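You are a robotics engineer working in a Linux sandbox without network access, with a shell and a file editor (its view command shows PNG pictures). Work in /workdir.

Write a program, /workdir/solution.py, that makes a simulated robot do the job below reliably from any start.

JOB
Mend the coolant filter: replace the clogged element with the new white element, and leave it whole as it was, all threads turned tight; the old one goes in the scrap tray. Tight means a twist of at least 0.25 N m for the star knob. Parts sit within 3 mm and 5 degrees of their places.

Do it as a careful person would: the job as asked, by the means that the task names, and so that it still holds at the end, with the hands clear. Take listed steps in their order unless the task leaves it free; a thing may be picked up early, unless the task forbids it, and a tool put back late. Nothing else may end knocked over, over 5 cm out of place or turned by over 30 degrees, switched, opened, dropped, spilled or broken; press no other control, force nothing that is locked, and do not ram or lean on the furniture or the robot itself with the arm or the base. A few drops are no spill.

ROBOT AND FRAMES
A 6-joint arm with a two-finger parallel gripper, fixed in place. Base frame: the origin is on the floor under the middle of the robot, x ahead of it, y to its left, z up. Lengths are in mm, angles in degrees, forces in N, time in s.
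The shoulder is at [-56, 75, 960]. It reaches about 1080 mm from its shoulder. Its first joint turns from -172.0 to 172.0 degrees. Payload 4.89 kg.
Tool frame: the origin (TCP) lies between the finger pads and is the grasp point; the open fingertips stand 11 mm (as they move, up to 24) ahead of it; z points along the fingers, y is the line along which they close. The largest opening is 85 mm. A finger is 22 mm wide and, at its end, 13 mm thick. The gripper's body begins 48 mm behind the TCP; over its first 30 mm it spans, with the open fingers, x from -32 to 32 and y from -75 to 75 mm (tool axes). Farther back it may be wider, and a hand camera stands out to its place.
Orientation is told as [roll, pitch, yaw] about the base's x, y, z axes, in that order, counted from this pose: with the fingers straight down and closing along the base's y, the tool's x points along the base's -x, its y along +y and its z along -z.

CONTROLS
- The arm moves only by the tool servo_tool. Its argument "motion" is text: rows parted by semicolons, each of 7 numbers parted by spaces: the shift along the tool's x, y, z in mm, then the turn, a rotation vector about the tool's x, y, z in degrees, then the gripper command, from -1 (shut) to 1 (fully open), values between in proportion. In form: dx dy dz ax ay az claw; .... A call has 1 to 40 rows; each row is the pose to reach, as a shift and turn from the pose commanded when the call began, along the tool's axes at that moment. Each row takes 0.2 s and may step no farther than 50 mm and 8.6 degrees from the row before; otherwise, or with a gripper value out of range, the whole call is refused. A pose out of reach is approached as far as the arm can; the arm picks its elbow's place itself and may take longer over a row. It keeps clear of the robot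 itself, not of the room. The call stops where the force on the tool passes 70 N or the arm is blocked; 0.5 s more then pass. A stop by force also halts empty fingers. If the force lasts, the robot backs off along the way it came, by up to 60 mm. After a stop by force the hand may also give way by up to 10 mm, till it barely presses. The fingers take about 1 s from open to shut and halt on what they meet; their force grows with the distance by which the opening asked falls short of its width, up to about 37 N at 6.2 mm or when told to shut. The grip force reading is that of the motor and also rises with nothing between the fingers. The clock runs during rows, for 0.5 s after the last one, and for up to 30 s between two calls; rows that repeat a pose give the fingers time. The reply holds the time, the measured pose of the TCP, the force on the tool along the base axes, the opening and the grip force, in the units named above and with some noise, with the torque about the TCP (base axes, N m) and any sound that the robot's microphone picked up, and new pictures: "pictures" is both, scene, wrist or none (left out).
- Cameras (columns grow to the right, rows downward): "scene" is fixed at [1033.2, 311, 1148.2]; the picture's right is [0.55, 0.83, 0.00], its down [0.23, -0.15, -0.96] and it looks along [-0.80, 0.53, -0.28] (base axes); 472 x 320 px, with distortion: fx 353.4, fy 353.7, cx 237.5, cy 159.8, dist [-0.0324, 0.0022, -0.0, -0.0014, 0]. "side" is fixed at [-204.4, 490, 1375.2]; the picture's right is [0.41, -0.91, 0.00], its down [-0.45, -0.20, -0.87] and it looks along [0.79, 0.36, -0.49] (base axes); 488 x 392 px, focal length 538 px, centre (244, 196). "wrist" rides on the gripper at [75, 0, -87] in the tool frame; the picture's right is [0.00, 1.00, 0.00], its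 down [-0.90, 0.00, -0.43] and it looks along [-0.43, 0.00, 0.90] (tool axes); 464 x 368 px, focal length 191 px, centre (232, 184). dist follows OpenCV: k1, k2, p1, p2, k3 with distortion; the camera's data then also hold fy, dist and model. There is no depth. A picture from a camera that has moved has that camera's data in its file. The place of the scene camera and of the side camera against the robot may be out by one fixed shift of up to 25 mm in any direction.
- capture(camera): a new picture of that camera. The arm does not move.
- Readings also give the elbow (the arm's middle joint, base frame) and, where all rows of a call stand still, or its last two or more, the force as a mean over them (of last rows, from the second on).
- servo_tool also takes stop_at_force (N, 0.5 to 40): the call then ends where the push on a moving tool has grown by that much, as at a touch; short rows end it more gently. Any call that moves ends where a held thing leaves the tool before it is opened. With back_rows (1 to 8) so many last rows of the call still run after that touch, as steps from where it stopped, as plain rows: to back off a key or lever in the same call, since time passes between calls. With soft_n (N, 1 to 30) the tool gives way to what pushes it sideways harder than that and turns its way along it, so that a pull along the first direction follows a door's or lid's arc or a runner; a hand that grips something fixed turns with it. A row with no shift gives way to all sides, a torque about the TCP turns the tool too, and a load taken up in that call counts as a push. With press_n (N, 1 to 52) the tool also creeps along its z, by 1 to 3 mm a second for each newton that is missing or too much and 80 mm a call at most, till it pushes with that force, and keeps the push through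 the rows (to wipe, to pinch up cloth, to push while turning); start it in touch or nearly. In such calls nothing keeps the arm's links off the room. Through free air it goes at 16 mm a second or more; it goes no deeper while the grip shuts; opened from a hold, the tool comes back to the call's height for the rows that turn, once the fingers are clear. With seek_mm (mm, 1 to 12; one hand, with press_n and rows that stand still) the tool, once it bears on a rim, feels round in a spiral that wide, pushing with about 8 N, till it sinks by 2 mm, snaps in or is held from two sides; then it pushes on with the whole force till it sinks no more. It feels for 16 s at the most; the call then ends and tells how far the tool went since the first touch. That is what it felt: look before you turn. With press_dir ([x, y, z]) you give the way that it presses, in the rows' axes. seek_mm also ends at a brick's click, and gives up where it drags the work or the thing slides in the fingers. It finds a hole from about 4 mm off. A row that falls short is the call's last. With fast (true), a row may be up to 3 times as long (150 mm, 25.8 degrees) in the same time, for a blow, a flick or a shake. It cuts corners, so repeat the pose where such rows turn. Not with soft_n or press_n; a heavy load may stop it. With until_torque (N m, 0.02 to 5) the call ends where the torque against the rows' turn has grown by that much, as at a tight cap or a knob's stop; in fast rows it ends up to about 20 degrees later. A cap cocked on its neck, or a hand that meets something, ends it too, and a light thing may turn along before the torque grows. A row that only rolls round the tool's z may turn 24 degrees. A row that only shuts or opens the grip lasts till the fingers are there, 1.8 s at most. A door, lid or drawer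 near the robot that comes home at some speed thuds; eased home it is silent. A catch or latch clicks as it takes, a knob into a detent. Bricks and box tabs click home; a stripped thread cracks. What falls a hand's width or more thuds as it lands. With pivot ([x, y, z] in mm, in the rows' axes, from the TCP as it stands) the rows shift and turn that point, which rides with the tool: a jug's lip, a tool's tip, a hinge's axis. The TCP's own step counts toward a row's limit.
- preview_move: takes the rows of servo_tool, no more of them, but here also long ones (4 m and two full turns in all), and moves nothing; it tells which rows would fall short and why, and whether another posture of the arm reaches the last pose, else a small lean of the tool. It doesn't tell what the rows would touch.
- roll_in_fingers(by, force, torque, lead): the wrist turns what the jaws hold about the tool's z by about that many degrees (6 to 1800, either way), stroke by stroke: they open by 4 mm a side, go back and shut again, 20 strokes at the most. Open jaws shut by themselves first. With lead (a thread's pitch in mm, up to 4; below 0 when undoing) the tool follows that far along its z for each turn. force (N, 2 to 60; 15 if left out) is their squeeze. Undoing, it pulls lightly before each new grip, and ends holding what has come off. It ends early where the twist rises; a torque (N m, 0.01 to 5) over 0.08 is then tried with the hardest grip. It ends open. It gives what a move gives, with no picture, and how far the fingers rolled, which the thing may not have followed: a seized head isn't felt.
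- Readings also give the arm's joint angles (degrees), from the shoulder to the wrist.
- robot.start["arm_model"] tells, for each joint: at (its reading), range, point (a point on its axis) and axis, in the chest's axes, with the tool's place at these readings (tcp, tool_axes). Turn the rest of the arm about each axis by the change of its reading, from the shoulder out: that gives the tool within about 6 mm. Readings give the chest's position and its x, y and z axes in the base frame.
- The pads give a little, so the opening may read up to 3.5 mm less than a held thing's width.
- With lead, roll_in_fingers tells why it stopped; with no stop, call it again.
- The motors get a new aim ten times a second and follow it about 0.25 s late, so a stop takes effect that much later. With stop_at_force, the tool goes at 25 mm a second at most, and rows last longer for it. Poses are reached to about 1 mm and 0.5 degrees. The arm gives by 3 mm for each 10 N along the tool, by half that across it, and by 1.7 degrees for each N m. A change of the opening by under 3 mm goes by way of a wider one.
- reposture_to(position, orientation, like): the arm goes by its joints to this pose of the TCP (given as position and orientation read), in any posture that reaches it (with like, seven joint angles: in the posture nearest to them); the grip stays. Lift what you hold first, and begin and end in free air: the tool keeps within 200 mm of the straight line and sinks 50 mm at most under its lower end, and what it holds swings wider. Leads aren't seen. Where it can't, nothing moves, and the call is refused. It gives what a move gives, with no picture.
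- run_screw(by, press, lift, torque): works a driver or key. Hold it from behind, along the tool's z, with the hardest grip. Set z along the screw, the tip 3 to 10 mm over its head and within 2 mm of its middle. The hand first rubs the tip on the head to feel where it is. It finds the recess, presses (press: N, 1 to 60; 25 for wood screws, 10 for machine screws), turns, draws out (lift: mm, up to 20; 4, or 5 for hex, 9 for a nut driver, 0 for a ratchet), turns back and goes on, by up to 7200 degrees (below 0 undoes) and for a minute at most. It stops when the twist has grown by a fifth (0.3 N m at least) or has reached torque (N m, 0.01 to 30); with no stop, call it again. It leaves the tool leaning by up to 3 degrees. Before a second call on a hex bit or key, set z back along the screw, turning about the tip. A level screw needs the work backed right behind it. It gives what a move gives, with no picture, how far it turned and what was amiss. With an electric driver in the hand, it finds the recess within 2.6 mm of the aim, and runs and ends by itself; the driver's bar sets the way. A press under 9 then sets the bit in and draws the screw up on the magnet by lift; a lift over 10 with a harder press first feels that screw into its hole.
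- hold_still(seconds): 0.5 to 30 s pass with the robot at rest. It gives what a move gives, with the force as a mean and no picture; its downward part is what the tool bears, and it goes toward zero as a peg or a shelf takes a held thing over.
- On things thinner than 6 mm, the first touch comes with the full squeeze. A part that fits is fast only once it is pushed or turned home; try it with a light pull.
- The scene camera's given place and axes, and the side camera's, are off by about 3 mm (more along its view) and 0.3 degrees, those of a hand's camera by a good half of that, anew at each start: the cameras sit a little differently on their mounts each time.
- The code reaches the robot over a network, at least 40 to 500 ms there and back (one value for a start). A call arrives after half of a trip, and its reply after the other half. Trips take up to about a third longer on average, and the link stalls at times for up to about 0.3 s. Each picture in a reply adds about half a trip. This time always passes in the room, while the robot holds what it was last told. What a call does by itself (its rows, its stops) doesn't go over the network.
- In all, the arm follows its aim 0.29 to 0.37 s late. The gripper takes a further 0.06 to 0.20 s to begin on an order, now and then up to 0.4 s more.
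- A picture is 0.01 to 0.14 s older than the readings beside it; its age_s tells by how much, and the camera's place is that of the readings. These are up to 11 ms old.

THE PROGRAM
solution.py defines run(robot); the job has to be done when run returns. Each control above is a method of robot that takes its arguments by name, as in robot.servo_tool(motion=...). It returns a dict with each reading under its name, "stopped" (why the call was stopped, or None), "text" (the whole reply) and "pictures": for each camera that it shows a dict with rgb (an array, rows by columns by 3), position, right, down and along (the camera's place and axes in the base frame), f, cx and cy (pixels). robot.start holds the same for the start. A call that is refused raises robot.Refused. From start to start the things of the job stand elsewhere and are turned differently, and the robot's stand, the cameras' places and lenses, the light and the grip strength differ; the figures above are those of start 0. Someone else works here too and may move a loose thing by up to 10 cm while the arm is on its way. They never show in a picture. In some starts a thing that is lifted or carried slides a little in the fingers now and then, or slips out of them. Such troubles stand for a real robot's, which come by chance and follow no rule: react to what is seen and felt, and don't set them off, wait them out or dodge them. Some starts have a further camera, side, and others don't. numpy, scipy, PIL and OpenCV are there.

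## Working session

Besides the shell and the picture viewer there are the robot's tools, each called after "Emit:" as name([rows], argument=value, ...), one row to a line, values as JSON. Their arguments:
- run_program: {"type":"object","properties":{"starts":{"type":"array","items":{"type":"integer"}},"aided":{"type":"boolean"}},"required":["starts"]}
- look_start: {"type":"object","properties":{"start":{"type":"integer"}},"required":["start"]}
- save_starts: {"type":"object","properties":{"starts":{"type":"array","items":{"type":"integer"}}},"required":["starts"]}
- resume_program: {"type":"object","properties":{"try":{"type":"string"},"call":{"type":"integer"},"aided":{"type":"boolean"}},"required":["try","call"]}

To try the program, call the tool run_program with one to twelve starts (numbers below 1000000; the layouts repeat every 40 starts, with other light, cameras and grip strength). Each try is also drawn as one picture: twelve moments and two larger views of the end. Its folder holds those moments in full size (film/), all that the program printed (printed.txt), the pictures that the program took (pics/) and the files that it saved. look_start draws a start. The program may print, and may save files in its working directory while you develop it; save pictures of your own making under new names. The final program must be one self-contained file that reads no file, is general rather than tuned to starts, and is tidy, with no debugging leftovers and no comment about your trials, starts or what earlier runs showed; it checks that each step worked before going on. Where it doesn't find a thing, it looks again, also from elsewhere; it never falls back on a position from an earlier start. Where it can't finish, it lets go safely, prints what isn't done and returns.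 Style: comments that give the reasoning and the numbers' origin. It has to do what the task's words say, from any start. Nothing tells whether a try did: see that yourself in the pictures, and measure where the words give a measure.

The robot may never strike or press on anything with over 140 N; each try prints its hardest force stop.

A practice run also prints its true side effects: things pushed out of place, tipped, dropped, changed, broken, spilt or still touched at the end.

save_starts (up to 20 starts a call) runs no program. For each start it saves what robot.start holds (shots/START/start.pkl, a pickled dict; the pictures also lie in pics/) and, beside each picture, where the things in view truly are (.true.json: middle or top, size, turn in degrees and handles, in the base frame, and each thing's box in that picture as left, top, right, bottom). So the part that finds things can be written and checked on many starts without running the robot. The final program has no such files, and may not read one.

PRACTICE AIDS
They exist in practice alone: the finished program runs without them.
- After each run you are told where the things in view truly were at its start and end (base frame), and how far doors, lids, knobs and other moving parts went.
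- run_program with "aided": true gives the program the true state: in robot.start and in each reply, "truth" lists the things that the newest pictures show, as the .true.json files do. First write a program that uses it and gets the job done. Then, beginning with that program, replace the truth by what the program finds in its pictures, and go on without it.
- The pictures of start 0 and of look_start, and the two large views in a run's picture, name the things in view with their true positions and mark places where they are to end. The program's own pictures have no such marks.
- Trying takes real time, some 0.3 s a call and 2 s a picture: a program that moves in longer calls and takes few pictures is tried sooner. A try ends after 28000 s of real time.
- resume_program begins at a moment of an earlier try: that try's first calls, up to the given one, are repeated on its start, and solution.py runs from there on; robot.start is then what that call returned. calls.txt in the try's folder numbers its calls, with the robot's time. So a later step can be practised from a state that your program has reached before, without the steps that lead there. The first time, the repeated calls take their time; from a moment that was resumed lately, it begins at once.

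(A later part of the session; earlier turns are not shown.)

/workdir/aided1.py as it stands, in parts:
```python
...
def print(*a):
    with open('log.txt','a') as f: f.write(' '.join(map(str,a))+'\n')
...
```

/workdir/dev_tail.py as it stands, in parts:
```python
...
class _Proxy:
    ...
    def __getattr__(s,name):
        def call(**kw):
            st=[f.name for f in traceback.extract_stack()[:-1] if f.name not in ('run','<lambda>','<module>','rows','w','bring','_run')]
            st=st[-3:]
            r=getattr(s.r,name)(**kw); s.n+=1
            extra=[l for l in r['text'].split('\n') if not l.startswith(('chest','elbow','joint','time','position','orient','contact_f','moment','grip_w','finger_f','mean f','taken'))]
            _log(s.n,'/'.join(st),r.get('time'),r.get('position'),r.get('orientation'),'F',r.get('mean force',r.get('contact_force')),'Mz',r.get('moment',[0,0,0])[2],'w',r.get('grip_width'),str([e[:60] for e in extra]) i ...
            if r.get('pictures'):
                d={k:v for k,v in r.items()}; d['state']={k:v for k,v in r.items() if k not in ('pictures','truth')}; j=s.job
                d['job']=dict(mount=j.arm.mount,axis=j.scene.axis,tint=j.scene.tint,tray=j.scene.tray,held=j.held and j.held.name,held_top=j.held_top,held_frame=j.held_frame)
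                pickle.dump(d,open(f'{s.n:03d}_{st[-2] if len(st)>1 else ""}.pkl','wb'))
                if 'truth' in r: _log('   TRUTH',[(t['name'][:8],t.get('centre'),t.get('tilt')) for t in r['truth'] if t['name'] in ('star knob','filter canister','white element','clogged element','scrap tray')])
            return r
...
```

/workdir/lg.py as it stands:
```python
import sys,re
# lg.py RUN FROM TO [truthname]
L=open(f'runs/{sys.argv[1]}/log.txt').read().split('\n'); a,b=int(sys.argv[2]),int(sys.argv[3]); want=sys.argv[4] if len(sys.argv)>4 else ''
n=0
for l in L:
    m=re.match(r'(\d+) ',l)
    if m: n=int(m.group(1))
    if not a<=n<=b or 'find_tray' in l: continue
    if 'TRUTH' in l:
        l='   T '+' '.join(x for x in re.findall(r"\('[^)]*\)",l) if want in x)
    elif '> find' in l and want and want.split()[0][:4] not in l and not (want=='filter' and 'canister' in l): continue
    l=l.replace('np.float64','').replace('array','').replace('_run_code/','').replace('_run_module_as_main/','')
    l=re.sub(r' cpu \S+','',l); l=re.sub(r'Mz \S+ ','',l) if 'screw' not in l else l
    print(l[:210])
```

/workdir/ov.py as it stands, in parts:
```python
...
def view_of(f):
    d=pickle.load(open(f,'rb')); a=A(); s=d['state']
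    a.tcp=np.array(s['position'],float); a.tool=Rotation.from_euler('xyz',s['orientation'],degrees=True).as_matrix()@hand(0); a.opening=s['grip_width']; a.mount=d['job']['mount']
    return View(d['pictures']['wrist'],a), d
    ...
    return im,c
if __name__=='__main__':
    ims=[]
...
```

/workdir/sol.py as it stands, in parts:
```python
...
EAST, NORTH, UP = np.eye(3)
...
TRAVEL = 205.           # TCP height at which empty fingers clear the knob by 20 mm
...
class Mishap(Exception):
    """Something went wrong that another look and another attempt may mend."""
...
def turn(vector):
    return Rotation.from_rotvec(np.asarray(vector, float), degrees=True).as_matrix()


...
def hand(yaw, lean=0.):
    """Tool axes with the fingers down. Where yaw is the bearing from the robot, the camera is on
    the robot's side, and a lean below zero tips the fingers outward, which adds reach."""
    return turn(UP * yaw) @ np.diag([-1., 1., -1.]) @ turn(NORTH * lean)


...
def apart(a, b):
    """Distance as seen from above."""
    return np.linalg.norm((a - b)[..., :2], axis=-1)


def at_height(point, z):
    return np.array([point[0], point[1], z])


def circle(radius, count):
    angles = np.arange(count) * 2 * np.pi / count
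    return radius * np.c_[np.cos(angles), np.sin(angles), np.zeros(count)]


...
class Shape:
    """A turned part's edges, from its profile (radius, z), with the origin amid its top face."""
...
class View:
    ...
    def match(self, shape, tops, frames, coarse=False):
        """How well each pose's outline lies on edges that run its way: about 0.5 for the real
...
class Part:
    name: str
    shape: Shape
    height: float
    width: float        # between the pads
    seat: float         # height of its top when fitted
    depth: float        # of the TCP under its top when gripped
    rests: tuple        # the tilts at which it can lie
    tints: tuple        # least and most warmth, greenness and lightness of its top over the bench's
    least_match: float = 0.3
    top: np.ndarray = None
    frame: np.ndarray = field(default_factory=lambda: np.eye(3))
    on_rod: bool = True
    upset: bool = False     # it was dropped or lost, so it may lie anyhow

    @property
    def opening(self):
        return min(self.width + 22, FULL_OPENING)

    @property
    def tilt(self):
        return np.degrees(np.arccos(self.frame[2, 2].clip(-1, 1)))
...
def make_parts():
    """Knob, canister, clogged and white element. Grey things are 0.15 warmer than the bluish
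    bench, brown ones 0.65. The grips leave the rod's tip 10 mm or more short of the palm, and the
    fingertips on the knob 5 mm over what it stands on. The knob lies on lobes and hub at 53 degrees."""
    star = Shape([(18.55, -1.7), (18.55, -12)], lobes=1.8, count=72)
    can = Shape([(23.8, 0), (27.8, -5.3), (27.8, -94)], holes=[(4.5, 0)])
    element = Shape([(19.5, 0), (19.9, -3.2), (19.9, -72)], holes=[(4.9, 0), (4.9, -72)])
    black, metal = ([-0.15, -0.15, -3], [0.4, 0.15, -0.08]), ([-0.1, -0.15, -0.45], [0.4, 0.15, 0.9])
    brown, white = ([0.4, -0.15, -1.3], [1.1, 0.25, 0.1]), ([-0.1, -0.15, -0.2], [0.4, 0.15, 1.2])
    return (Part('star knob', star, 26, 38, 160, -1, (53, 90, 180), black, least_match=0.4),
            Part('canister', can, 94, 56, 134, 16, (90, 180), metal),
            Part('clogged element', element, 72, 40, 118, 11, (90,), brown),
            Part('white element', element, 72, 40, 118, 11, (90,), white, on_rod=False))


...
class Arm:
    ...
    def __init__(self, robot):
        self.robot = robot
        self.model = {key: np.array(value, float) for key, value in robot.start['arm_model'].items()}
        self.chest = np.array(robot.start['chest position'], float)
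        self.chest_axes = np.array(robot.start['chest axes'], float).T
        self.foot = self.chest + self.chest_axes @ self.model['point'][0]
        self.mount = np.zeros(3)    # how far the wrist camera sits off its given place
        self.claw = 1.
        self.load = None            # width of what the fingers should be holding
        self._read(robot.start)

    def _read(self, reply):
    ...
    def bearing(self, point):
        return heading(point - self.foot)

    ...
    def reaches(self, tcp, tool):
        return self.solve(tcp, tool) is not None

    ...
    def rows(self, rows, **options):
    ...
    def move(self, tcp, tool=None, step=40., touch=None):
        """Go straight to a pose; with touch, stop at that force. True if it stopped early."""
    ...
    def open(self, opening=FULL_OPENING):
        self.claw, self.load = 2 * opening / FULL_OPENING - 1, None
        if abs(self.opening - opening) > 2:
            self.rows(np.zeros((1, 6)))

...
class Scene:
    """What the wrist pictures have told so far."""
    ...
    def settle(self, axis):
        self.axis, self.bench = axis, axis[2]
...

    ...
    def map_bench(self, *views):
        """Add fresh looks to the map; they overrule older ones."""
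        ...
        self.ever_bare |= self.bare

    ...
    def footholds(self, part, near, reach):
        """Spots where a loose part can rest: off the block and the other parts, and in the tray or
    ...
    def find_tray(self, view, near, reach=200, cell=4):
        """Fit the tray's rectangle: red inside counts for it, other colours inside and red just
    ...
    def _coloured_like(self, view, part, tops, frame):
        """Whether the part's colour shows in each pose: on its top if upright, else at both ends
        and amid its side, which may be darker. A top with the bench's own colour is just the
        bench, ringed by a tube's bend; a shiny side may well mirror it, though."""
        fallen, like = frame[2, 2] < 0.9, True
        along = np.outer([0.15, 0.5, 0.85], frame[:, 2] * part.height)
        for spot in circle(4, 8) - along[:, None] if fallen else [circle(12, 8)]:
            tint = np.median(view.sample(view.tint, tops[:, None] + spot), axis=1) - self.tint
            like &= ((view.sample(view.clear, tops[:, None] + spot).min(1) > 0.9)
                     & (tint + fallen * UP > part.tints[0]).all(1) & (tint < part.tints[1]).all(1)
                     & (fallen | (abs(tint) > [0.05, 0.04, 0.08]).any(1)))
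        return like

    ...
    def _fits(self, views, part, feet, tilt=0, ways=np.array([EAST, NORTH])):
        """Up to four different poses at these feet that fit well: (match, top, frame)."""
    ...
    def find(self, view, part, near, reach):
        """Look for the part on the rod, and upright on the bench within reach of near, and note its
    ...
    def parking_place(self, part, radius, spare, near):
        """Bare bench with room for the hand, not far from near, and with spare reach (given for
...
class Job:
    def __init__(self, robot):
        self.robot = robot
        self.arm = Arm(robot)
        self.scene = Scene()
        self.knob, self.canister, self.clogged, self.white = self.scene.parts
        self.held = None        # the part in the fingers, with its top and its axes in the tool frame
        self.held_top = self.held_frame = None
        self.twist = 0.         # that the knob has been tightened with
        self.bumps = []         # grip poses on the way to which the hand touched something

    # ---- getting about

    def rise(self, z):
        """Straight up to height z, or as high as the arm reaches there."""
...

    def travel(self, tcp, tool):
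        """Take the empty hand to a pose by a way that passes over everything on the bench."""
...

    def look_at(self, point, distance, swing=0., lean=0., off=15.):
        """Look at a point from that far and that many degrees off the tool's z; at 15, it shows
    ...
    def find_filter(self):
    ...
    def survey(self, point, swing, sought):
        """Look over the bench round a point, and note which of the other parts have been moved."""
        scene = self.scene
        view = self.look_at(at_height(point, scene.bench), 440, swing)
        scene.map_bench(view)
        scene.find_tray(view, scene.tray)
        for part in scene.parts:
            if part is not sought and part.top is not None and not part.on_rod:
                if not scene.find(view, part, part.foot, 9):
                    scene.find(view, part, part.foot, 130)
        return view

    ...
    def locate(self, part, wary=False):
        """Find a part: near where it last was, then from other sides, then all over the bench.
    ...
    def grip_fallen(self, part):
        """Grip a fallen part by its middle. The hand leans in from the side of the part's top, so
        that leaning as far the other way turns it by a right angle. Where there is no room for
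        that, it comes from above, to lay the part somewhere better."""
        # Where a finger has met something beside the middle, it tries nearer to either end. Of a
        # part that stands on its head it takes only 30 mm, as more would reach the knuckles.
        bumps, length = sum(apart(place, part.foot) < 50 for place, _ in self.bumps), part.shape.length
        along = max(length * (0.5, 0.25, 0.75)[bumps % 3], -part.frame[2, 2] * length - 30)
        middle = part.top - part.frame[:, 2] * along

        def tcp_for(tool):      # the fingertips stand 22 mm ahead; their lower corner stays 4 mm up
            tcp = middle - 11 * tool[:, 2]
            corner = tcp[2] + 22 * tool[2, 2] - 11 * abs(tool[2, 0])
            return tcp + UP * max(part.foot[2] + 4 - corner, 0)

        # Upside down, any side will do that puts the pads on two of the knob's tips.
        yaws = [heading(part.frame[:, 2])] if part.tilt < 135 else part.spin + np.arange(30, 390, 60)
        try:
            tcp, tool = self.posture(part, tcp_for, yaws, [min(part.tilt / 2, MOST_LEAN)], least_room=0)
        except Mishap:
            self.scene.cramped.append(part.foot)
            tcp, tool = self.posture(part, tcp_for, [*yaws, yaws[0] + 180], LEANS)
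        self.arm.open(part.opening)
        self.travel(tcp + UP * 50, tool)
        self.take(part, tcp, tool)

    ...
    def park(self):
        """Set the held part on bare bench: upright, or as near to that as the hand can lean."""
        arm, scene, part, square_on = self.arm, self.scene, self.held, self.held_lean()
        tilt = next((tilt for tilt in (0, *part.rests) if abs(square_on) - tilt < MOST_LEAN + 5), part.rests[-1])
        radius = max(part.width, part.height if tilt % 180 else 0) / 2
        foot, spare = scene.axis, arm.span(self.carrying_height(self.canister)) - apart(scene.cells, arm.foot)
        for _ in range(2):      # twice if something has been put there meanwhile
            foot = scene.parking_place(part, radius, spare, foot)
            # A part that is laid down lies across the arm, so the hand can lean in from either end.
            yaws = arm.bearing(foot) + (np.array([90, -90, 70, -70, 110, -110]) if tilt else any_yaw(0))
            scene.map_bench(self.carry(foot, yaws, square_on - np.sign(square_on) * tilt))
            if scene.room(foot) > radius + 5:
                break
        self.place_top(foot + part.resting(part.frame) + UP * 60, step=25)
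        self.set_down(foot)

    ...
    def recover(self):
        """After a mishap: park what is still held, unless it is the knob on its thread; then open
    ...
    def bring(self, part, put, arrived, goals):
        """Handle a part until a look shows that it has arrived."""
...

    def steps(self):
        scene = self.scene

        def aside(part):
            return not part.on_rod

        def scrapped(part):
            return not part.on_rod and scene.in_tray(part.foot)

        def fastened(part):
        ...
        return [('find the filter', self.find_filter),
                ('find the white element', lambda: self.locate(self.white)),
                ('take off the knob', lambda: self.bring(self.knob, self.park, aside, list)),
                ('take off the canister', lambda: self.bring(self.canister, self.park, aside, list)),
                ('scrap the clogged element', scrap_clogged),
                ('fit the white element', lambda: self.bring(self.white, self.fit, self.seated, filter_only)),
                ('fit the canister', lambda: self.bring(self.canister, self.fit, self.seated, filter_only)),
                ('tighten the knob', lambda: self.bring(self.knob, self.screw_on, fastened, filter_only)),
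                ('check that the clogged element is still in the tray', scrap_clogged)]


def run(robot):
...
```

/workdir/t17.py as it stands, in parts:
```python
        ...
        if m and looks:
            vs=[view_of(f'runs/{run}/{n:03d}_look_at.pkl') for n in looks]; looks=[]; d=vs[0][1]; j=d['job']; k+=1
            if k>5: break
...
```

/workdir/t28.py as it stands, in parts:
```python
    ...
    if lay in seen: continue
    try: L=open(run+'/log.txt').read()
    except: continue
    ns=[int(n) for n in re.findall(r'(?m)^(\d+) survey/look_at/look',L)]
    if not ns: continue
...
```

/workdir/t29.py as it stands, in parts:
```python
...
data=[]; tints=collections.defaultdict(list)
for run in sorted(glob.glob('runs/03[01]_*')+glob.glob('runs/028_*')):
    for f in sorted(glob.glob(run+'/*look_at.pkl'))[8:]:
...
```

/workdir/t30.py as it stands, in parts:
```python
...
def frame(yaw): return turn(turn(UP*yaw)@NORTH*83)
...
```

View /workdir/v/m.png

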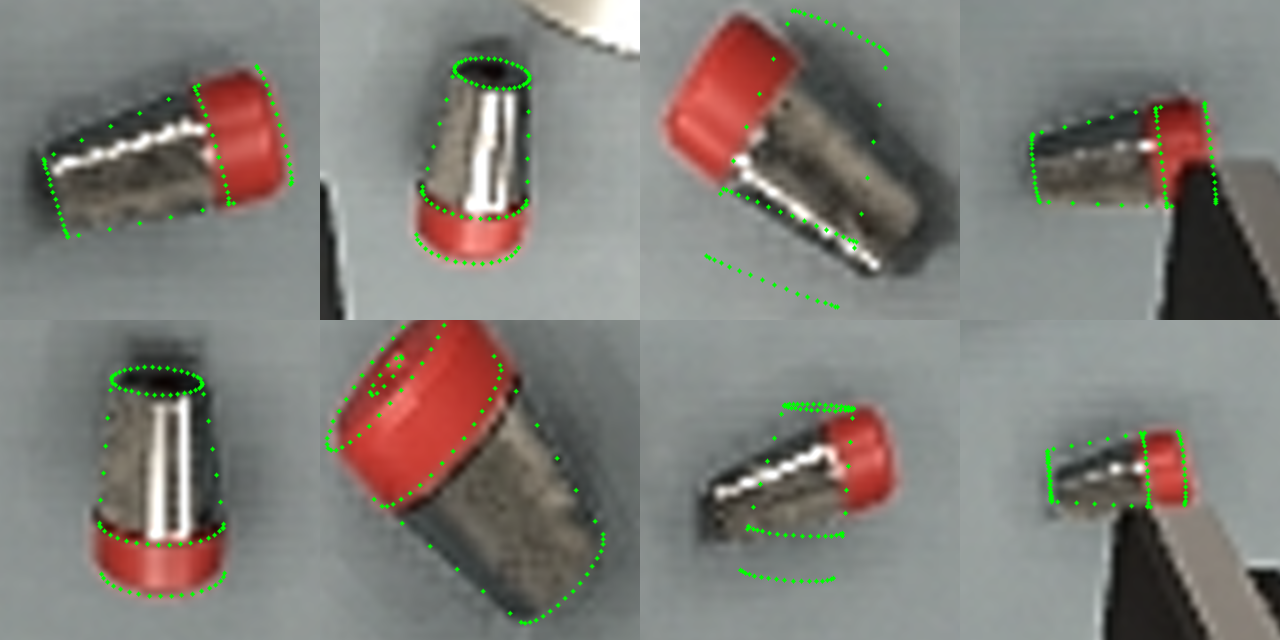

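```bash
cd /workdir && python - <<'EOF'
s=open('sol.py').read()
def rep(a,b):
    global s
    assert s.count(a)==1,(s.count(a),a)
    s=s.replace(a,b)
rep('''    least_match: float = 0.3
    top: np.ndarray = None
''','''    least_match: float = 0.3
    head: float = 1.    # the share of its length, from the top, that has its colour and its width
    home: np.ndarray = None     # where a thing belongs that is no part of the filter
    top: np.ndarray = None
''')
rep('''    return (Part('star knob', star, 26, 38, 160, -1, (53, 90, 180), black, least_match=0.4),
            Part('canister', can, 94, 56, 134, 16, (90, 180), metal),
            Part('clogged element', element, 72, 40, 118, 11, (90,), brown),
            Part('white element', element, 72, 40, 118, 11, (90,), white, on_rod=False))
''','''    return [Part('star knob', star, 26, 38, 160, -1, (53, 90, 180), black, least_match=0.4),
            Part('canister', can, 94, 56, 134, 16, (90, 180), metal),
            Part('clogged element', element, 72, 40, 118, 11, (90,), brown),
            Part('white element', element, 72, 40, 118, 11, (90,), white, on_rod=False)]


def make_collets():
    """Cones with a bright ring on top. They stand on the narrow end, so they tip over easily."""
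    cone = Shape([(10.5, 0), (12, -2), (12, -12), (7.3, -40)], holes=[(3, 0)])
    rings = {'red': ([0.55, -0.8, -1.1], [1.8, -0.18, 0.3]), 'yellow': ([0.6, 0.15, -0.7], [1.8, 0.7, 0.5])}
    return [Part(f'{colour} collet', cone, 40, 24, 0, -5, (83,), tints, least_match=0.25, head=0.3, on_rod=False)
            for colour, tints in rings.items()]
''')
rep('''        self.load = None            # width of what the fingers should be holding
''','''        self.load = None            # width of what the fingers should be holding
        self.dropped = False        # whether anything has ever slipped out of them
''')
rep('''            self.load = None
            raise Mishap('it slipped''','''            self.load, self.dropped = None, True
            raise Mishap('it slipped''')
rep('''        along = np.outer([0.15, 0.5, 0.85], frame[:, 2] * part.height)
        for spot in circle(4, 8) - along[:, None] if fallen else [circle(12, 8)]:
''','''        along = np.outer([0.15, 0.5, 0.85], frame[:, 2] * part.height * part.head)
        for spot in circle(4, 8) - along[:, None] if fallen else [circle(min(12, 0.3 * part.width), 8)]:
''')
rep('''        along = max(length * (0.5, 0.25, 0.75)[bumps % 3], ''','''        along = max(length * part.head * (0.5, 0.25, 0.75)[bumps % 3], ''')
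rep('''        self.bumps = []         # grip poses on the way to which the hand touched something
''','''        self.bumps = []         # grip poses on the way to which the hand touched something
        self.first_survey = None
''')
rep('''        view = self.look_at(at_height(point, scene.bench), 440, swing)
''','''        view = self.look_at(at_height(point, scene.bench), 440, swing)
        self.first_survey = self.first_survey or view
''')
rep('''            foot = scene.parking_place(part, radius, spare, foot)
''','''            foot = scene.parking_place(part, radius, spare, foot) if tilt or part.home is None else part.home
''')
rep('''    def steps(self):
''','''    def stand_up_collets(self):
        """A falling part may have knocked over a collet; the first survey shows where each stood."""
        scene = self.scene
        for collet in make_collets() if self.arm.dropped else []:
            if scene.find(self.first_survey, collet, scene.axis, 280):
                collet.home = collet.foot
                scene.parts.append(collet)
                self.bring(collet, self.park, lambda part: part.upright, list)

    def steps(self):
''')
rep('''                ('check that the clogged element is still in the tray', scrap_clogged)]''','''                ('check that the clogged element is still in the tray', scrap_clogged),
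                ('check that the collets still stand', self.stand_up_collets)]''')
open('sol.py','w').write(s)
EOF
cat > t31.py <<'EOF'
from ov import *
import glob,re,time,sys
from multiprocessing import Pool
np.set_printoptions(suppress=True,precision=2,linewidth=200)
def one(run):
    try: L=open(run+'/log.txt').read()
    except: return []
    ns=[int(n) for n in re.findall(r'(?m)^(\d+) survey/look_at/look',L)]
    out=[]
    if not ns: return out
    for k,n in enumerate((ns[0],ns[-1])):
        v,d=view_of(f'{run}/{n:03d}_look_at.pkl'); j=d['job']
        if 'truth' not in d: return out
        if k==0: sc=Scene(); sc.settle(j['axis']); sc.tint=j['tint']; sc.tray=j['tray']; sc.parts[1].top=sc.axis+UP*134
        sc.map_bench(v); sc.find_tray(v,sc.tray)
        for c in make_collets():
            T=[t for t in d['truth'] if c.name.split()[0] in t['name'] and 'collet' in t['name']]
            t0=time.process_time(); ok=sc.find(v,c,sc.axis,280); t0=time.process_time()-t0
            err=round(float(apart(c.top,np.array(T[0]['centre']))),1) if ok and T else None
            sco=round(float(v.match(c.shape,c.top[None],c.frame)[0]),2) if ok else None
            # best rival
            if T: sc.ruled_out=[np.array(T[0]['centre'])+o for o in [0*UP,*circle(12,6)]]
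            c2=[x for x in make_collets() if x.name==c.name][0]; f=sc._fits([v],c2,sc.footholds(c2,sc.axis,280)); sc.ruled_out=[]
            riv=max(f,key=lambda x:x[0],default=None)
            out.append((run[5:],k,c.name,bool(T),T[0]['tilt'] if T else None,bool(ok),err,sco,riv and (round(float(riv[0]),2),(riv[1]-sc.axis).round()[:2]),round(t0,1)))
    return out
if __name__=='__main__':
    runs=sorted(glob.glob('runs/03[01]_*')+glob.glob('runs/02[2-8]_*'))
    with Pool(4) as p: R=[x for o in p.map(one,runs) for x in o]
    pickle.dump(R,open('t31.pkl','wb'))
    for k in (0,1):
        for nm in ('red collet','yellow collet'):
            r=[x for x in R if x[1]==k and x[2]==nm]; good=[x for x in r if x[5] and x[6] is not None and x[6]<8]
            print(k,nm,len(r),'in view',sum(x[3] for x in r),'good',len(good),'err',np.quantile([x[6] for x in good],[.5,.95,1]) if good else '','score',np.quantile([x[7] for x in good],[0,.05,.5]) if good else '','rival',np.quantile([x[8][0] if x[8] else 0 for x in r],[.5,.9,.97,1]),'t',np.mean([x[9] for x in r]))
            for x in r:
                if k==0 and x not in good or x[5] and x not in good: print('    ',x)
EOF
nproc; OMP_NUM_THREADS=1 python t31.py
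```

```text
2
0 red collet 81 in view 81 good 81 err [1.1 2.4 3. ] score [0.31 0.35 0.41] rival [0.18 0.19 0.2  0.21] t 0.09999999999999999
0 yellow collet 81 in view 81 good 81 err [1.4 2.8 3. ] score [0.33 0.36 0.4 ] rival [0. 0. 0. 0.] t 0.09999999999999999
1 red collet 81 in view 26 good 22 err [1.3  2.66 3.2 ] score [0.36 0.37 0.43] rival [0.42 0.46 0.47 0.49] t 0.10493827160493825
     ('022_start27', 1, 'red collet', False, None, True, None, 0.36, (0.36, array([-154.,  140.])), 0.1)
     ('022_start30', 1, 'red collet', False, None, True, None, 0.45, (0.45, array([-12., 208.])), 0.1)
     ('022_start37', 1, 'red collet', False, None, True, None, 0.43, (0.43, array([-155.,  139.])), 0.1)
     ('022_start49', 1, 'red collet', False, None, True, None, 0.47, (0.47, array([-156.,  139.])), 0.1)
     ('022_start50', 1, 'red collet', False, None, True, None, 0.42, (0.42, array([-154.,  140.])), 0.1)
     ('022_start51', 1, 'red collet', False, None, True, None, 0.44, (0.44, array([-153.,  139.])), 0.1)
     ('022_start52', 1, 'red collet', False, None, True, None, 0.43, (0.43, array([-154.,  139.])), 0.1)
     ('022_start66', 1, 'red collet', False, None, True, None, 0.46, (0.46, array([-155.,  139.])), 0.1)
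     ('022_start71', 1, 'red collet', False, None, True, None, 0.45, (0.45, array([-154.,  139.])), 0.1)
     ('022_start74', 1, 'red collet', False, None, True, None, 0.4, (0.4, array([-11., 206.])), 0.1)
     ('023_start77', 1, 'red collet', False, None, True, None, 0.45, (0.45, array([-155.,  139.])), 0.1)
     ('023_start79', 1, 'red collet', False, None, True, None, 0.42, (0.42, array([137., 155.])), 0.1)
     ('023_start83', 1, 'red collet', False, None, True, None, 0.41, (0.41, array([140., 156.])), 0.1)
     ('023_start85', 1, 'red collet', False, None, True, None, 0.41, (0.41, array([-10., 210.])), 0.1)
     ('024_start78', 1, 'red collet', False, None, True, None, 0.44, (0.44, array([-155.,  139.])), 0.1)
     ('025_start86', 1, 'red collet', False, None, True, None, 0.43, (0.43, array([-156.,  141.])), 0.1)
     ('025_start87', 1, 'red collet', False, None, True, None, 0.47, (0.47, array([209.,  10.])), 0.1)
     ('026_start89', 1, 'red collet', False, None, True, None, 0.45, (0.45, array([-156.,  139.])), 0.1)
     ('026_start90', 1, 'red collet', False, None, True, None, 0.44, (0.44, array([-153.,  140.])), 0.1)
     ('026_start91', 1, 'red collet', False, None, True, None, 0.42, (0.42, array([-154.,  139.])), 0.1)
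     ('026_start92', 1, 'red collet', False, None, True, None, 0.4, (0.4, array([-156.,  142.])), 0.1)
     ('027_start81', 1, 'red collet', False, None, True, None, 0.44, (0.44, array([-155.,  140.])), 0.1)
     ('027_start91', 1, 'red collet', False, None, True, None, 0.42, (0.42, array([-155.,  140.])), 0.1)
     ('027_start93', 1, 'red collet', False, None, True, None, 0.43, (0.43, array([-156.,  141.])), 0.1)
     ('027_start94', 1, 'red collet', False, None, True, None, 0.44, (0.44, array([-154.,  138.])), 0.1)
     ('027_start97', 1, 'red collet', False, None, True, None, 0.46, (0.46, array([-155.,  139.])), 0.1)
     ('028_start13', 1, 'red collet', False, None, True, None, 0.42, (0.42, array([-156.,  139.])), 0.1)
     ('028_start16', 1, 'red collet', False, None, True, None, 0.42, (0.42, array([-10., 207.])), 0.1)
     ('028_start19', 1, 'red collet', False, None, True, None, 0.44, (0.44, array([-155.,  138.])), 0.1)
     ('028_start2', 1, 'red collet', False, None, True, None, 0.46, (0.46, array([-154.,  140.])), 0.1)
     ('028_start27', 1, 'red collet', False, None, True, None, 0.38, (0.38, array([-154.,  140.])), 0.1)
     ('028_start30', 1, 'red collet', False, None, True, None, 0.44, (0.44, array([-12., 207.])), 0.1)
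     ('028_start34', 1, 'red collet', False, None, True, None, 0.41, (0.41, array([-11., 208.])), 0.1)
     ('028_start36', 1, 'red collet', False, None, True, None, 0.47, (0.47, array([-155.,  141.])), 0.1)
     ('028_start5', 1, 'red collet', False, None, True, None, 0.46, (0.46, array([-10., 209.])), 0.1)
     ('028_start9', 1, 'red collet', False, None, True, None, 0.42, (0.42, array([-155.,  141.])), 0.1)
     ('030_start11', 1, 'red collet', False, None, True, None, 0.42, (0.42, array([-154.,  139.])), 0.1)
     ('030_start16', 1, 'red collet', False, None, True, None, 0.42, (0.42, array([-10., 207.])), 0.1)
     ('030_start17', 1, 'red collet', False, None, True, None, 0.41, (0.41, array([-155.,  140.])), 0.1)
     ('030_start21', 1, 'red collet', False, None, True, None, 0.49, (0.49, array([-157.,  140.])), 0.1)
     ('030_start22', 1, 'red collet', False, None, True, None, 0.44, (0.44, array([-156.,  143.])), 0.1)
     ('030_start24', 1, 'red collet', False, None, True, None, 0.45, (0.45, array([-154.,  141.])), 0.1)
     ('030_start28', 1, 'red collet', False, None, True, None, 0.42, (0.42, array([-154.,  140.])), 0.1)
     ('030_start32', 1, 'red collet', False, None, True, None, 0.45, (0.45, array([-154.,  137.])), 0.1)
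     ('031_start11', 1, 'red collet', False, None, True, None, 0.41, (0.41, array([-155.,  140.])), 0.1)
     ('031_start14', 1, 'red collet', False, None, True, None, 0.46, (0.46, array([-154.,  138.])), 0.1)
     ('031_start22', 1, 'red collet', False, None, True, None, 0.43, (0.43, array([-155.,  142.])), 0.1)
     ('031_start27', 1, 'red collet', False, None, True, None, 0.37, (0.37, array([-155.,  140.])), 0.1)
     ('031_start30', 1, 'red collet', False, None, True, None, 0.45, (0.45, array([-12., 207.])), 0.1)
     ('031_start31', 1, 'red collet', False, None, True, None, 0.44, (0.44, array([-155.,  139.])), 0.1)
     ('031_start32', 1, 'red collet', False, None, True, None, 0.45, (0.45, array([-155.,  137.])), 0.1)
     ('031_start35', 1, 'red collet', False, None, True, None, 0.45, (0.45, array([-11., 209.])), 0.1)
     ('031_start36', 1, 'red collet', False, None, True, None, 0.47, (0.47, array([-155.,  141.])), 0.1)
     ('031_start4', 1, 'red collet', False, None, True, None, 0.47, (0.47, array([-155.,  140.])), 0.1)
1 yellow collet 81 in view 74 good 49 err [1.4  2.98 4.4 ] score [0.34 0.35 0.4 ] rival [0.   0.   0.   0.36] t 0.06419753086419752
     ('025_start88', 1, 'yellow collet', False, None, True, None, 0.36, (0.36, array([ 82., 198.])), 0.1)
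```

```bash
cd /workdir && cat > exp_collet.py <<'EOF'


# ======== experiment: knock a collet over, then run only the tidy-up step
def run(robot):
    job=Job(_Proxy(robot)); arm,scene=job.arm,job.scene
    rng=np.random.default_rng(int(robot.start['pictures']['wrist']['rgb'].astype(int).sum())%100000)
    job.find_filter(); job.locate(job.white)
    cols=make_collets(); col=cols[int(rng.random()<YELLOW)]
    assert scene.find(job.first_survey,col,scene.axis,280)
    arm.open(0); arm.claw=-1; arm.rows(np.zeros((1,6)))
    for _ in range(60):
        way=turn(UP*rng.uniform(0,360))@EAST
        tool=next((t for t in (hand(arm.bearing(col.top),l) for l in (0,-10,-20,-30,-40)) if all(arm.reaches(at_height(col.top+way*s,scene.bench+z),t) for s in (-45,20) for z in (50,TRAVEL+10))),None)
        if tool is not None and apart(col.top-way*45,job.white.top)>85 and apart(col.top+way*20,job.white.top)>75: break
    start=col.top-way*40-UP*12-tool[:,2]*23
    job.travel(start,tool); arm.move(start+way*rng.uniform(28,40),step=rng.uniform(15,48)); job.rise(scene.bench+TRAVEL); arm.open()
    r=robot.hold_still(seconds=3); r=robot.capture(camera='wrist'); print('KNOCKED',col.name,[(t['name'][:3],t['centre'],t['tilt']) for t in r.get('truth',[]) if 'collet' in t['name']])
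    arm.dropped=True
    try: job.stand_up_collets(); print('done')
    except (Stuck,Mishap) as e: print('Stopped',e)
    job.recover()
YELLOW=0.25
EOF
sed -i "s/if t\['name'\] in ('star knob','filter canister','white element','clogged element','scrap tray')/if t['name'] in ('star knob','filter canister','white element','clogged element','scrap tray','red-ringed collet','yellow-ringed collet')/" dev_tail.py
cat sol.py dev_tail.py exp_collet.py > solution.py
```

```text
(no output)
```

Emit:
run_program(starts=[14,8,2,3,5,12,22,28], aided=true)

```text
start 14: the program ran to its end; ended at 72 s after 31 calls; force stops 0; side effects: none; picture: runs/034_start14/film.png
truly, at the start (base frame, mm): white element middle [264.0, 664.0, 776.0], turned -141.0 degrees; filter canister middle [380.0, 645.0, 827.0], turned 0.0 degrees; star knob middle [380.0, 645.0, 887.0], turned 0.0 degrees; filter scrap tray top [550.0, 655.0, 744.0], turned 0.0 degrees
truly, at the end (base frame, mm): white element middle [264.0, 664.0, 776.0], turned -141.0 degrees; filter canister middle [380.0, 645.0, 827.0], turned 0.0 degrees; star knob middle [380.0, 645.0, 887.0], turned 0.0 degrees; filter scrap tray top [550.0, 655.0, 744.0], turned 0.0 degrees; yellow-ringed collet middle [465.0, 845.0, 760.0], turned -2.0 degrees; filter leaflet middle [320.0, 992.0, 873.0], turned 1.0 degrees; red-ringed collet middle [244.0, 790.0, 760.0], turned 0.0 degrees; scrap tray middle [550.0, 655.0, 755.0], turned 0.0 degrees
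KNOCKED red collet [('red', [244.0, 790.0, 760.0], 0), ('yel', [465.0, 845.0, 760.0], 0)]
done

start 8: the program ran to its end; ended at 62 s after 31 calls; force stops 0; side effects: set collet tipped; set collet was pushed out of place; picture: runs/034_start8/film.png
truly, at the start (base frame, mm): white element middle [354.0, 589.0, 776.0], turned 150.0 degrees; filter canister middle [530.0, 645.0, 827.0], turned 0.0 degrees; star knob middle [530.0, 645.0, 887.0], turned 0.0 degrees; filter scrap tray top [700.0, 655.0, 744.0], turned 0.0 degrees
truly, at the end (base frame, mm): white element middle [354.0, 589.0, 776.0], turned 150.0 degrees; filter canister middle [530.0, 645.0, 827.0], turned 0.0 degrees; star knob middle [530.0, 645.0, 887.0], turned 0.0 degrees; filter scrap tray top [700.0, 655.0, 744.0], turned 0.0 degrees; yellow-ringed collet middle [615.0, 845.0, 760.0], turned -2.0 degrees; red-ringed collet middle [387.0, 773.0, 751.0], turned 36.0 degrees; scrap tray middle [700.0, 655.0, 755.0], turned 0.0 degrees; filter leaflet middle [519.0, 1021.0, 873.0], turned -2.0 degrees; black tube plug middle [259.0, 791.0, 747.0], turned 0.0 degrees; black air tube middle [240.0, 657.0, 743.0]; black tube plug middle [221.0, 791.0, 747.0], turned 0.0 degrees
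KNOCKED red collet [('red', [387.0, 773.0, 751.0], 83), ('yel', [615.0, 845.0, 760.0], 0)]
done

start 2: the program ran to its end; ended at 65 s after 31 calls; force stops 0; side effects: none; picture: runs/034_start2/film.png
truly, at the start (base frame, mm): white element middle [258.0, 619.0, 776.0], turned -84.0 degrees; filter canister middle [430.0, 645.0, 827.0], turned 0.0 degrees; star knob middle [430.0, 645.0, 887.0], turned 0.0 degrees; filter scrap tray top [600.0, 655.0, 744.0], turned 0.0 degrees
truly, at the end (base frame, mm): white element middle [258.0, 619.0, 776.0], turned -84.0 degrees; filter canister middle [430.0, 645.0, 827.0], turned 0.0 degrees; star knob middle [430.0, 645.0, 887.0], turned 0.0 degrees; filter scrap tray top [600.0, 655.0, 744.0], turned 0.0 degrees; yellow-ringed collet middle [515.0, 845.0, 760.0], turned -2.0 degrees; filter leaflet middle [423.0, 987.0, 873.0], turned -1.0 degrees; scrap tray middle [600.0, 655.0, 755.0], turned 0.0 degrees; red-ringed collet middle [260.0, 784.0, 760.0], turned -21.0 degrees; black tube plug middle [159.0, 791.0, 747.0], turned 0.0 degrees
KNOCKED red collet [('red', [260.0, 784.0, 760.0], 0), ('yel', [515.0, 845.0, 760.0], 0)]
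done

start 3: the program ran to its end; ended at 69 s after 31 calls; force stops 0; side effects: none; picture: runs/034_start3/film.png
truly, at the start (base frame, mm): white element middle [629.0, -242.0, 776.0], turned -113.0 degrees; filter canister middle [695.0, -380.0, 827.0], turned -90.0 degrees; star knob middle [695.0, -380.0, 887.0], turned -90.0 degrees; filter scrap tray top [705.0, -550.0, 744.0], turned -90.0 degrees
truly, at the end (base frame, mm): white element middle [629.0, -242.0, 776.0], turned -113.0 degrees; filter canister middle [695.0, -380.0, 827.0], turned -90.0 degrees; star knob middle [695.0, -380.0, 887.0], turned -90.0 degrees; filter scrap tray top [705.0, -550.0, 744.0], turned -90.0 degrees; yellow-ringed collet middle [895.0, -465.0, 760.0], turned -92.0 degrees; filter leaflet middle [1041.0, -435.0, 873.0], turned -94.0 degrees; scrap tray middle [705.0, -550.0, 755.0], turned -90.0 degrees; red-ringed collet middle [821.0, -212.0, 760.0], turned -77.0 degrees; black tube plug middle [841.0, -109.0, 747.0], turned -90.0 degrees
KNOCKED red collet [('red', [821.0, -212.0, 760.0], 0), ('yel', [895.0, -465.0, 760.0], 0)]
done

start 5: the program ran to its end; ended at 63 s after 31 calls; force stops 0; side effects: none; picture: runs/034_start5/film.png
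truly, at the start (base frame, mm): white element middle [652.0, 137.0, 776.0], turned 2.0 degrees; filter canister middle [725.0, 188.0, 827.0], turned -45.0 degrees; star knob middle [725.0, 188.0, 887.0], turned -45.0 degrees; filter scrap tray top [852.0, 74.0, 744.0], turned -45.0 degrees; green air tube middle [481.0, 455.0, 743.0]; green tube plug middle [559.0, 560.0, 747.0], turned -45.0 degrees; black air tube middle [528.0, 401.0, 743.0]; green tube plug middle [585.0, 533.0, 747.0], turned -45.0 degrees; black tube plug middle [609.0, 509.0, 747.0], turned -45.0 degrees; black tube plug middle [636.0, 482.0, 747.0], turned -45.0 degrees
truly, at the end (base frame, mm): white element middle [652.0, 137.0, 776.0], turned 2.0 degrees; filter canister middle [725.0, 188.0, 827.0], turned -45.0 degrees; star knob middle [725.0, 188.0, 887.0], turned -45.0 degrees; filter scrap tray top [852.0, 74.0, 744.0], turned -45.0 degrees; yellow-ringed collet middle [926.0, 269.0, 760.0], turned -47.0 degrees; filter leaflet middle [1050.0, 404.0, 873.0], turned -48.0 degrees; scrap tray middle [852.0, 74.0, 755.0], turned -45.0 degrees; red-ringed collet middle [726.0, 413.0, 760.0], turned -61.0 degrees
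KNOCKED red collet [('red', [726.0, 413.0, 760.0], 0), ('yel', [926.0, 269.0, 760.0], 0)]
done

start 12: the program ran to its end; ended at 141 s after 65 calls; force stops 0; side effects: set collet tipped; set collet was pushed out of place; picture: runs/034_start12/film.png
truly, at the start (base frame, mm): white element middle [287.0, 588.0, 776.0], turned 48.0 degrees; filter canister middle [430.0, 645.0, 827.0], turned 0.0 degrees; star knob middle [430.0, 645.0, 887.0], turned 0.0 degrees; filter scrap tray top [600.0, 655.0, 744.0], turned 0.0 degrees; green air tube middle [68.0, 662.0, 743.0]; black air tube middle [140.0, 657.0, 743.0]
truly, at the end (base frame, mm): white element middle [287.0, 588.0, 776.0], turned 48.0 degrees; filter canister middle [430.0, 645.0, 827.0], turned 0.0 degrees; star knob middle [430.0, 645.0, 887.0], turned 0.0 degrees; filter scrap tray top [600.0, 655.0, 744.0], turned 0.0 degrees; yellow-ringed collet middle [515.0, 845.0, 760.0], turned -2.0 degrees; filter leaflet middle [422.0, 996.0, 873.0], turned -5.0 degrees; scrap tray middle [600.0, 655.0, 755.0], turned 0.0 degrees; red-ringed collet middle [225.0, 686.0, 751.0], turned 79.0 degrees
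KNOCKED red collet [('red', [280.0, 801.0, 751.0], 83), ('yel', [515.0, 845.0, 760.0], 0)]
done

start 22: the program ran to its end; ended at 72 s after 31 calls; force stops 0; side effects: none; picture: runs/034_start22/film.png
truly, at the start (base frame, mm): white element middle [192.0, 722.0, 776.0], turned 141.0 degrees; filter canister middle [380.0, 745.0, 827.0], turned 0.0 degrees; star knob middle [380.0, 745.0, 887.0], turned 0.0 degrees; filter scrap tray top [550.0, 755.0, 744.0], turned 0.0 degrees
truly, at the end (base frame, mm): white element middle [192.0, 722.0, 776.0], turned 141.0 degrees; filter canister middle [380.0, 745.0, 827.0], turned 0.0 degrees; star knob middle [380.0, 745.0, 887.0], turned 0.0 degrees; filter scrap tray top [550.0, 755.0, 744.0], turned 0.0 degrees; yellow-ringed collet middle [465.0, 945.0, 760.0], turned -2.0 degrees; scrap tray middle [550.0, 755.0, 755.0], turned 0.0 degrees; red-ringed collet middle [227.0, 862.0, 760.0], turned -4.0 degrees; filter leaflet middle [434.0, 1145.0, 873.0], turned -8.0 degrees; black tube plug middle [109.0, 891.0, 747.0], turned 0.0 degrees
KNOCKED red collet [('red', [227.0, 862.0, 760.0], 0), ('yel', [465.0, 945.0, 760.0], 0)]
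done

start 28: the program ran to its end; ended at 60 s after 31 calls; force stops 0; side effects: none; picture: runs/034_start28/film.png
truly, at the start (base frame, mm): white element middle [387.0, 736.0, 776.0], turned -108.0 degrees; filter canister middle [380.0, 595.0, 827.0], turned 0.0 degrees; star knob middle [380.0, 595.0, 887.0], turned 0.0 degrees; filter scrap tray top [550.0, 605.0, 744.0], turned 0.0 degrees; red-ringed collet middle [225.0, 735.0, 760.0], turned -2.0 degrees; black air tube middle [90.0, 607.0, 743.0]
truly, at the end (base frame, mm): white element middle [387.0, 736.0, 776.0], turned -108.0 degrees; filter canister middle [380.0, 595.0, 827.0], turned 0.0 degrees; star knob middle [380.0, 595.0, 887.0], turned 0.0 degrees; filter scrap tray top [550.0, 605.0, 744.0], turned 0.0 degrees; yellow-ringed collet middle [465.0, 795.0, 760.0], turned -2.0 degrees; filter leaflet middle [374.0, 981.0, 873.0], turned 10.0 degrees; scrap tray middle [550.0, 605.0, 755.0], turned 0.0 degrees; red-ringed collet middle [213.0, 716.0, 760.0], turned 5.0 degrees
KNOCKED red collet [('red', [213.0, 716.0, 760.0], 0), ('yel', [465.0, 795.0, 760.0], 0)]
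done
```

```bash
cd /workdir && cp sol_v6.py solution.py
```

```text
(no output)
```

```bash
cd /workdir && python lg.py 034_start8 24 40 red | cut -c1-190; echo; python lg.py 034_start12 24 70 red | cut -c1-190
```

```text
24 rise/move 49.8 [372.4, 786.6, 945.9] [-0.1, 0.1, 68.2] F [0.7, 0.3, 0.5] w 0.1 
25 open 51.9 [372.6, 786.6, 946.0] [-0.1, 0.1, 68.2] F [-0.03, 0.0, 0.08] w 85.2 
PRINT KNOCKED red collet [('red', [387.0, 773.0, 751.0], 83), ('yel', [615.0, 845.0, 760.0], 0)]
   > find ('red collet', np.True_, 280, ([375. , 785. , 779.7]), 'tilt', 0, '', 'spin', 0, False, 0.4)
26 survey/look_at/move 57.2 [359.1, 747.7, 1076.9] [-0.1, 0.0, 68.2] F [0.6, -0.7, 0.1] w 85.2 
27 survey/look_at/look 58.2 [359.4, 747.4, 1077.8] [-0.1, 0.1, 68.2] F [0.3, 0.28, 0.01] w 85.2 
   T ('red-ring', [387.0, 773.0, 751.0], 83)
   > find ('red collet', np.True_, 130, ([392.1, 760.3, 779.7]), 'tilt', 0, '', 'spin', 0, False, 0.25)
28 survey/look_at/move 60.5 [543.6, 737.8, 1055.4] [0.2, -15.8, 56.6] F [0.5, 0.0, 0.1] w 85.2 
29 survey/look_at/look 61.4 [543.3, 737.8, 1055.5] [0.1, -15.9, 56.6] F [0.32, -0.04, -0.17] w 85.2 
   T ('red-ring', [387.0, 773.0, 751.0], 83)
   > find ('red collet', np.True_, 9, ([402.7, 756.3, 779.7]), 'tilt', 0, '', 'spin', 0, False, 0.29)
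PRINT done


24 rise/move 50.2 [271.6, 778.4, 944.4] [0.1, -0.4, 74.6] F [-0.2, 0.3, -0.5] w 0.0 
25 open 52.3 [271.6, 778.4, 944.4] [0.2, -0.4, 74.6] F [0.16, -0.05, 0.09] w 85.6 
PRINT KNOCKED red collet [('red', [280.0, 801.0, 751.0], 83), ('yel', [515.0, 845.0, 760.0], 0)]
   > find ('red collet', np.True_, 280, ([275.8, 784.8, 779.6]), 'tilt', 0, '', 'spin', 0, False, 0.41)
26 survey/look_at/move 57.7 [267.0, 747.7, 1079.3] [0.0, 0.0, 74.6] F [0.1, 0.3, 0.2] w 85.6 
27 survey/look_at/look 58.6 [266.9, 747.9, 1079.4] [0.0, 0.1, 74.7] F [-0.23, -0.22, -0.17] w 85.6 
   T ('red-ring', [280.0, 801.0, 751.0], 83)
   > find ('red collet', np.False_, 130, ([275.8, 784.8, 779.6]), 'tilt', 0, '', 'spin', 0, False, None)
   > find ('red collet', np.False_, 280, ([275.8, 784.8, 779.6]), 'tilt', 0, '', 'spin', 0, False, None)
28 survey/look_at/move 61.9 [313.1, 775.0, 1077.0] [0.0, 0.0, 164.5] F [0.4, -0.2, -0.6] w 85.6 
29 survey/look_at/look 62.8 [312.9, 775.0, 1076.7] [0.1, 0.0, 164.4] F [0.01, 0.16, -0.13] w 85.6 
   T ('red-ring', [280.0, 801.0, 751.0], 83)
   > find ('red collet', np.False_, 130, ([275.8, 784.8, 779.6]), 'tilt', 0, '', 'spin', 0, False, None)
   > find ('red collet', np.False_, 280, ([275.8, 784.8, 779.6]), 'tilt', 0, '', 'spin', 0, False, None)
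30 survey/look_at/move 67.8 [245.5, 793.5, 1077.7] [-0.1, -0.2, 1.3] F [0.0, 0.5, 0.7] w 85.6 
31 survey/look_at/move 68.9 [238.1, 794.4, 1078.7] [-0.1, -0.1, -15.0] F [-0.7, 0.8, 0.2] w 85.6 
32 survey/look_at/look 69.8 [238.2, 794.4, 1078.7] [-0.1, -0.1, -14.9] F [-0.16, 0.04, 0.3] w 85.6 
   T ('red-ring', [280.0, 801.0, 751.0], 83)
   > find ('red collet', np.False_, 130, ([275.8, 784.8, 779.6]), 'tilt', 0, '', 'spin', 0, False, None)
   > find ('red collet', np.False_, 280, ([275.8, 784.8, 779.6]), 'tilt', 0, '', 'spin', 0, False, None)
   > find_anyhow ('red collet', np.True_, 692, ([294.6, 798.2, 753.6]), 'foot', ([276.4, 806.3, 739.6]), 'tilt', 83, -24, 'spin', 42, [0.25, 0.08, 0.25])
33 examine/look_at/move 74.5 [266.0, 767.3, 946.4] [0.0, -10.2, 74.8] F [0.8, 0.0, 0.8] w 85.6 
34 examine/look_at/look 75.4 [266.0, 767.3, 945.8] [0.0, -10.1, 74.8] F [-0.08, 0.06, -0.4] w 85.6 
   T ('red-ring', [280.0, 801.0, 751.0], 83)
35 examine/look_at/move 79.3 [317.3, 815.6, 948.7] [-0.3, -10.0, -164.8] F [0.4, -0.2, -0.5] w 85.6 
36 examine/look_at/look 80.2 [317.3, 815.5, 948.7] [-0.3, -10.0, -165.0] F [-0.11, 0.01, 0.0] w 85.6 
   T ('red-ring', [280.0, 801.0, 751.0], 83)
37 examine/look_at/move 85.0 [267.7, 830.2, 948.7] [-0.3, -9.9, 29.5] F [0.3, -0.6, -0.5] w 85.6 
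38 examine/look_at/move 87.5 [246.3, 836.6, 947.8] [-0.1, -10.1, -45.2] F [-1.1, -0.1, 0.1] w 85.6 
39 examine/look_at/look 88.4 [246.4, 836.4, 947.6] [-0.2, -10.1, -45.1] F [0.06, -0.25, -0.2] w 85.6 
   T ('red-ring', [280.0, 801.0, 751.0], 83)
   > find_anyhow ('red collet', np.True_, 289, ([284.9, 820.2, 753.8]), 'foot', ([283.7, 800.4, 739.6]), 'tilt', 83, 87, 'spin', 3, [0.24, 0.2, 0.17])
   > posture ('red collet', 12, 0, 'room', (62.5))
40 stand_up_collets/grip_fallen/open 93.0 [246.4, 836.4, 947.6] [-0.2, -10.1, -45.1] F [-0.05, -0.21, -0.29] w 46.3 
41 grip_fallen/travel/move 97.3 [284.5, 814.6, 945.1] [-0.1, -0.1, 86.7] F [-0.4, -0.5, -0.2] w 46.3 
42 grip_fallen/travel/move 98.8 [283.8, 813.1, 815.2] [-0.1, -0.1, 86.8] F [-0.5, 0.1, -0.7] w 46.3 
43 grip_fallen/take/move 101.5 [285.2, 814.1, 766.5] [0.0, 0.0, 86.3] F [0.2, -0.4, -0.4] w 46.3 
44 grip_fallen/take/shut 103.0 [285.2, 814.1, 766.7] [0.0, -0.1, 86.3] F [-0.21, -0.27, 0.4] w 23.3 
45 lift/rise/move 105.7 [285.3, 815.6, 966.1] [0.0, -0.1, 86.3] F [-0.3, 0.3, -0.6] w 23.3 
46 lift/check_hold/look 106.6 [285.4, 815.6, 966.0] [0.0, -0.1, 86.3] F [0.0, -0.03, -1.21] w 23.3 
   T ('red-ring', [285.0, 802.0, 950.0], 84)
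   > check_hold ('red collet', ([-6.1,  0. , 12.9]), (-83.1), ([285.8, 821.7, 953.1]))
   > parking_place (([225.1, 684.9, 739.6]), np.float32(65.0))
   > posture ('red collet', 89, 0, 'room', (26.4))
47 carry/place_top/move 109.8 [211.6, 688.8, 968.2] [0.3, 0.3, 166.4] F [-0.2, -0.1, -0.5] w 23.3 
48 carry/check_hold/look 110.7 [211.6, 688.8, 968.1] [0.3, 0.3, 166.3] F [-0.21, 0.16, -1.17] w 23.3 
   T ('red-ring', [225.0, 686.0, 952.0], 84)
   > check_hold ('red collet', ([-6.1,  0. , 12.9]), (-83.1), ([205.8, 690.2, 955.1]))
49 park/place_top/move 112.7 [210.9, 688.5, 826.3] [0.2, -0.2, 166.3] F [0.9, 0.4, -1.1] w 23.3 
50 set_down/place_top/move 116.1 [211.8, 689.2, 766.7] [0.1, -0.1, 166.3] F [0.8, -0.1, 0.8] w 23.3 ['stopped in row 2: the force on the tool changed by as much a']
51 set_down/check_hold/look 117.0 [211.8, 689.2, 766.7] [0.2, -0.1, 166.3] F [-0.26, -0.28, 1.7] w 23.3 
   T ('red-ring', [225.0, 686.0, 751.0], 84)
   > check_hold ('red collet', ([-6.1,  0. , 12.9]), (-83.1), ([205.9, 690.6, 753.8]))
52 set_down/release/open 118.4 [212.0, 689.0, 765.6] [0.2, -0.1, 166.3] F [0.1, -0.26, 0.69] w 46.5 
53 release/rise/move 119.5 [212.3, 687.8, 789.4] [0.1, -0.1, 166.3] F [0.2, -0.9, 0.5] w 46.5 
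54 look_at/rise/move 121.8 [210.6, 688.9, 945.2] [0.1, -0.1, 166.3] F [0.6, 0.5, 0.4] w 46.5 
55 survey/look_at/move 124.7 [216.9, 647.3, 1078.8] [0.0, -0.2, 76.8] F [0.1, -0.9, 0.6] w 46.5 
56 survey/look_at/look 125.6 [216.8, 647.4, 1078.5] [0.0, -0.1, 76.9] F [0.26, 0.4, -0.14] w 46.5 
   T ('red-ring', [225.0, 686.0, 751.0], 83)
   > find ('red collet', np.False_, 130, ([205.9, 690.6, 753.8]), 'tilt', 83, 166, 'spin', 83, False, None)
   > find ('red collet', np.False_, 280, ([205.9, 690.6, 753.8]), 'tilt', 83, 166, 'spin', 83, False, None)
57 survey/look_at/move 128.9 [263.5, 677.6, 1076.6] [0.2, 0.2, 166.1] F [-0.2, 0.4, 0.3] w 46.5 
58 survey/look_at/look 129.8 [263.4, 677.7, 1076.7] [0.2, 0.3, 166.0] F [0.0, 0.15, 0.15] w 46.5 
   T ('red-ring', [225.0, 686.0, 751.0], 83)
   > find ('red collet', np.False_, 130, ([205.9, 690.6, 753.8]), 'tilt', 83, 166, 'spin', 83, False, None)
   > find ('red collet', np.False_, 280, ([205.9, 690.6, 753.8]), 'tilt', 83, 166, 'spin', 83, False, None)
59 survey/look_at/move 134.9 [194.6, 693.2, 1076.7] [0.2, 0.1, 3.0] F [-0.2, -0.1, 0.2] w 46.5 
60 survey/look_at/move 136.0 [187.1, 694.1, 1076.6] [-0.2, 0.4, -13.3] F [0.3, -1.0, -0.4] w 46.5 
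61 survey/look_at/look 136.9 [187.3, 694.1, 1076.6] [-0.2, 0.4, -13.2] F [0.07, 0.15, -0.1] w 46.5 
   T ('red-ring', [225.0, 686.0, 751.0], 83)
   > find ('red collet', np.True_, 130, ([208.5, 688.8, 779.6]), 'tilt', 0, '', 'spin', 83, False, 0.32)
62 survey/look_at/move 140.2 [475.7, 768.6, 1070.8] [-0.2, -7.9, 61.6] F [0.2, -0.2, -1.4] w 46.5 
63 survey/look_at/look 141.1 [475.4, 768.7, 1071.0] [-0.2, -7.9, 61.4] F [0.06, 0.11, 0.27] w 46.5 
   T ('red-ring', [225.0, 686.0, 751.0], 83)
   > find ('red collet', False, 9, ([208.5, 688.8, 779.6]), 'tilt', 0, '', 'spin', 83, False, None)
   > find ('red collet', False, 130, ([208.5, 688.8, 779.6]), 'tilt', 0, '', 'spin', 83, False, None)
PRINT done
```

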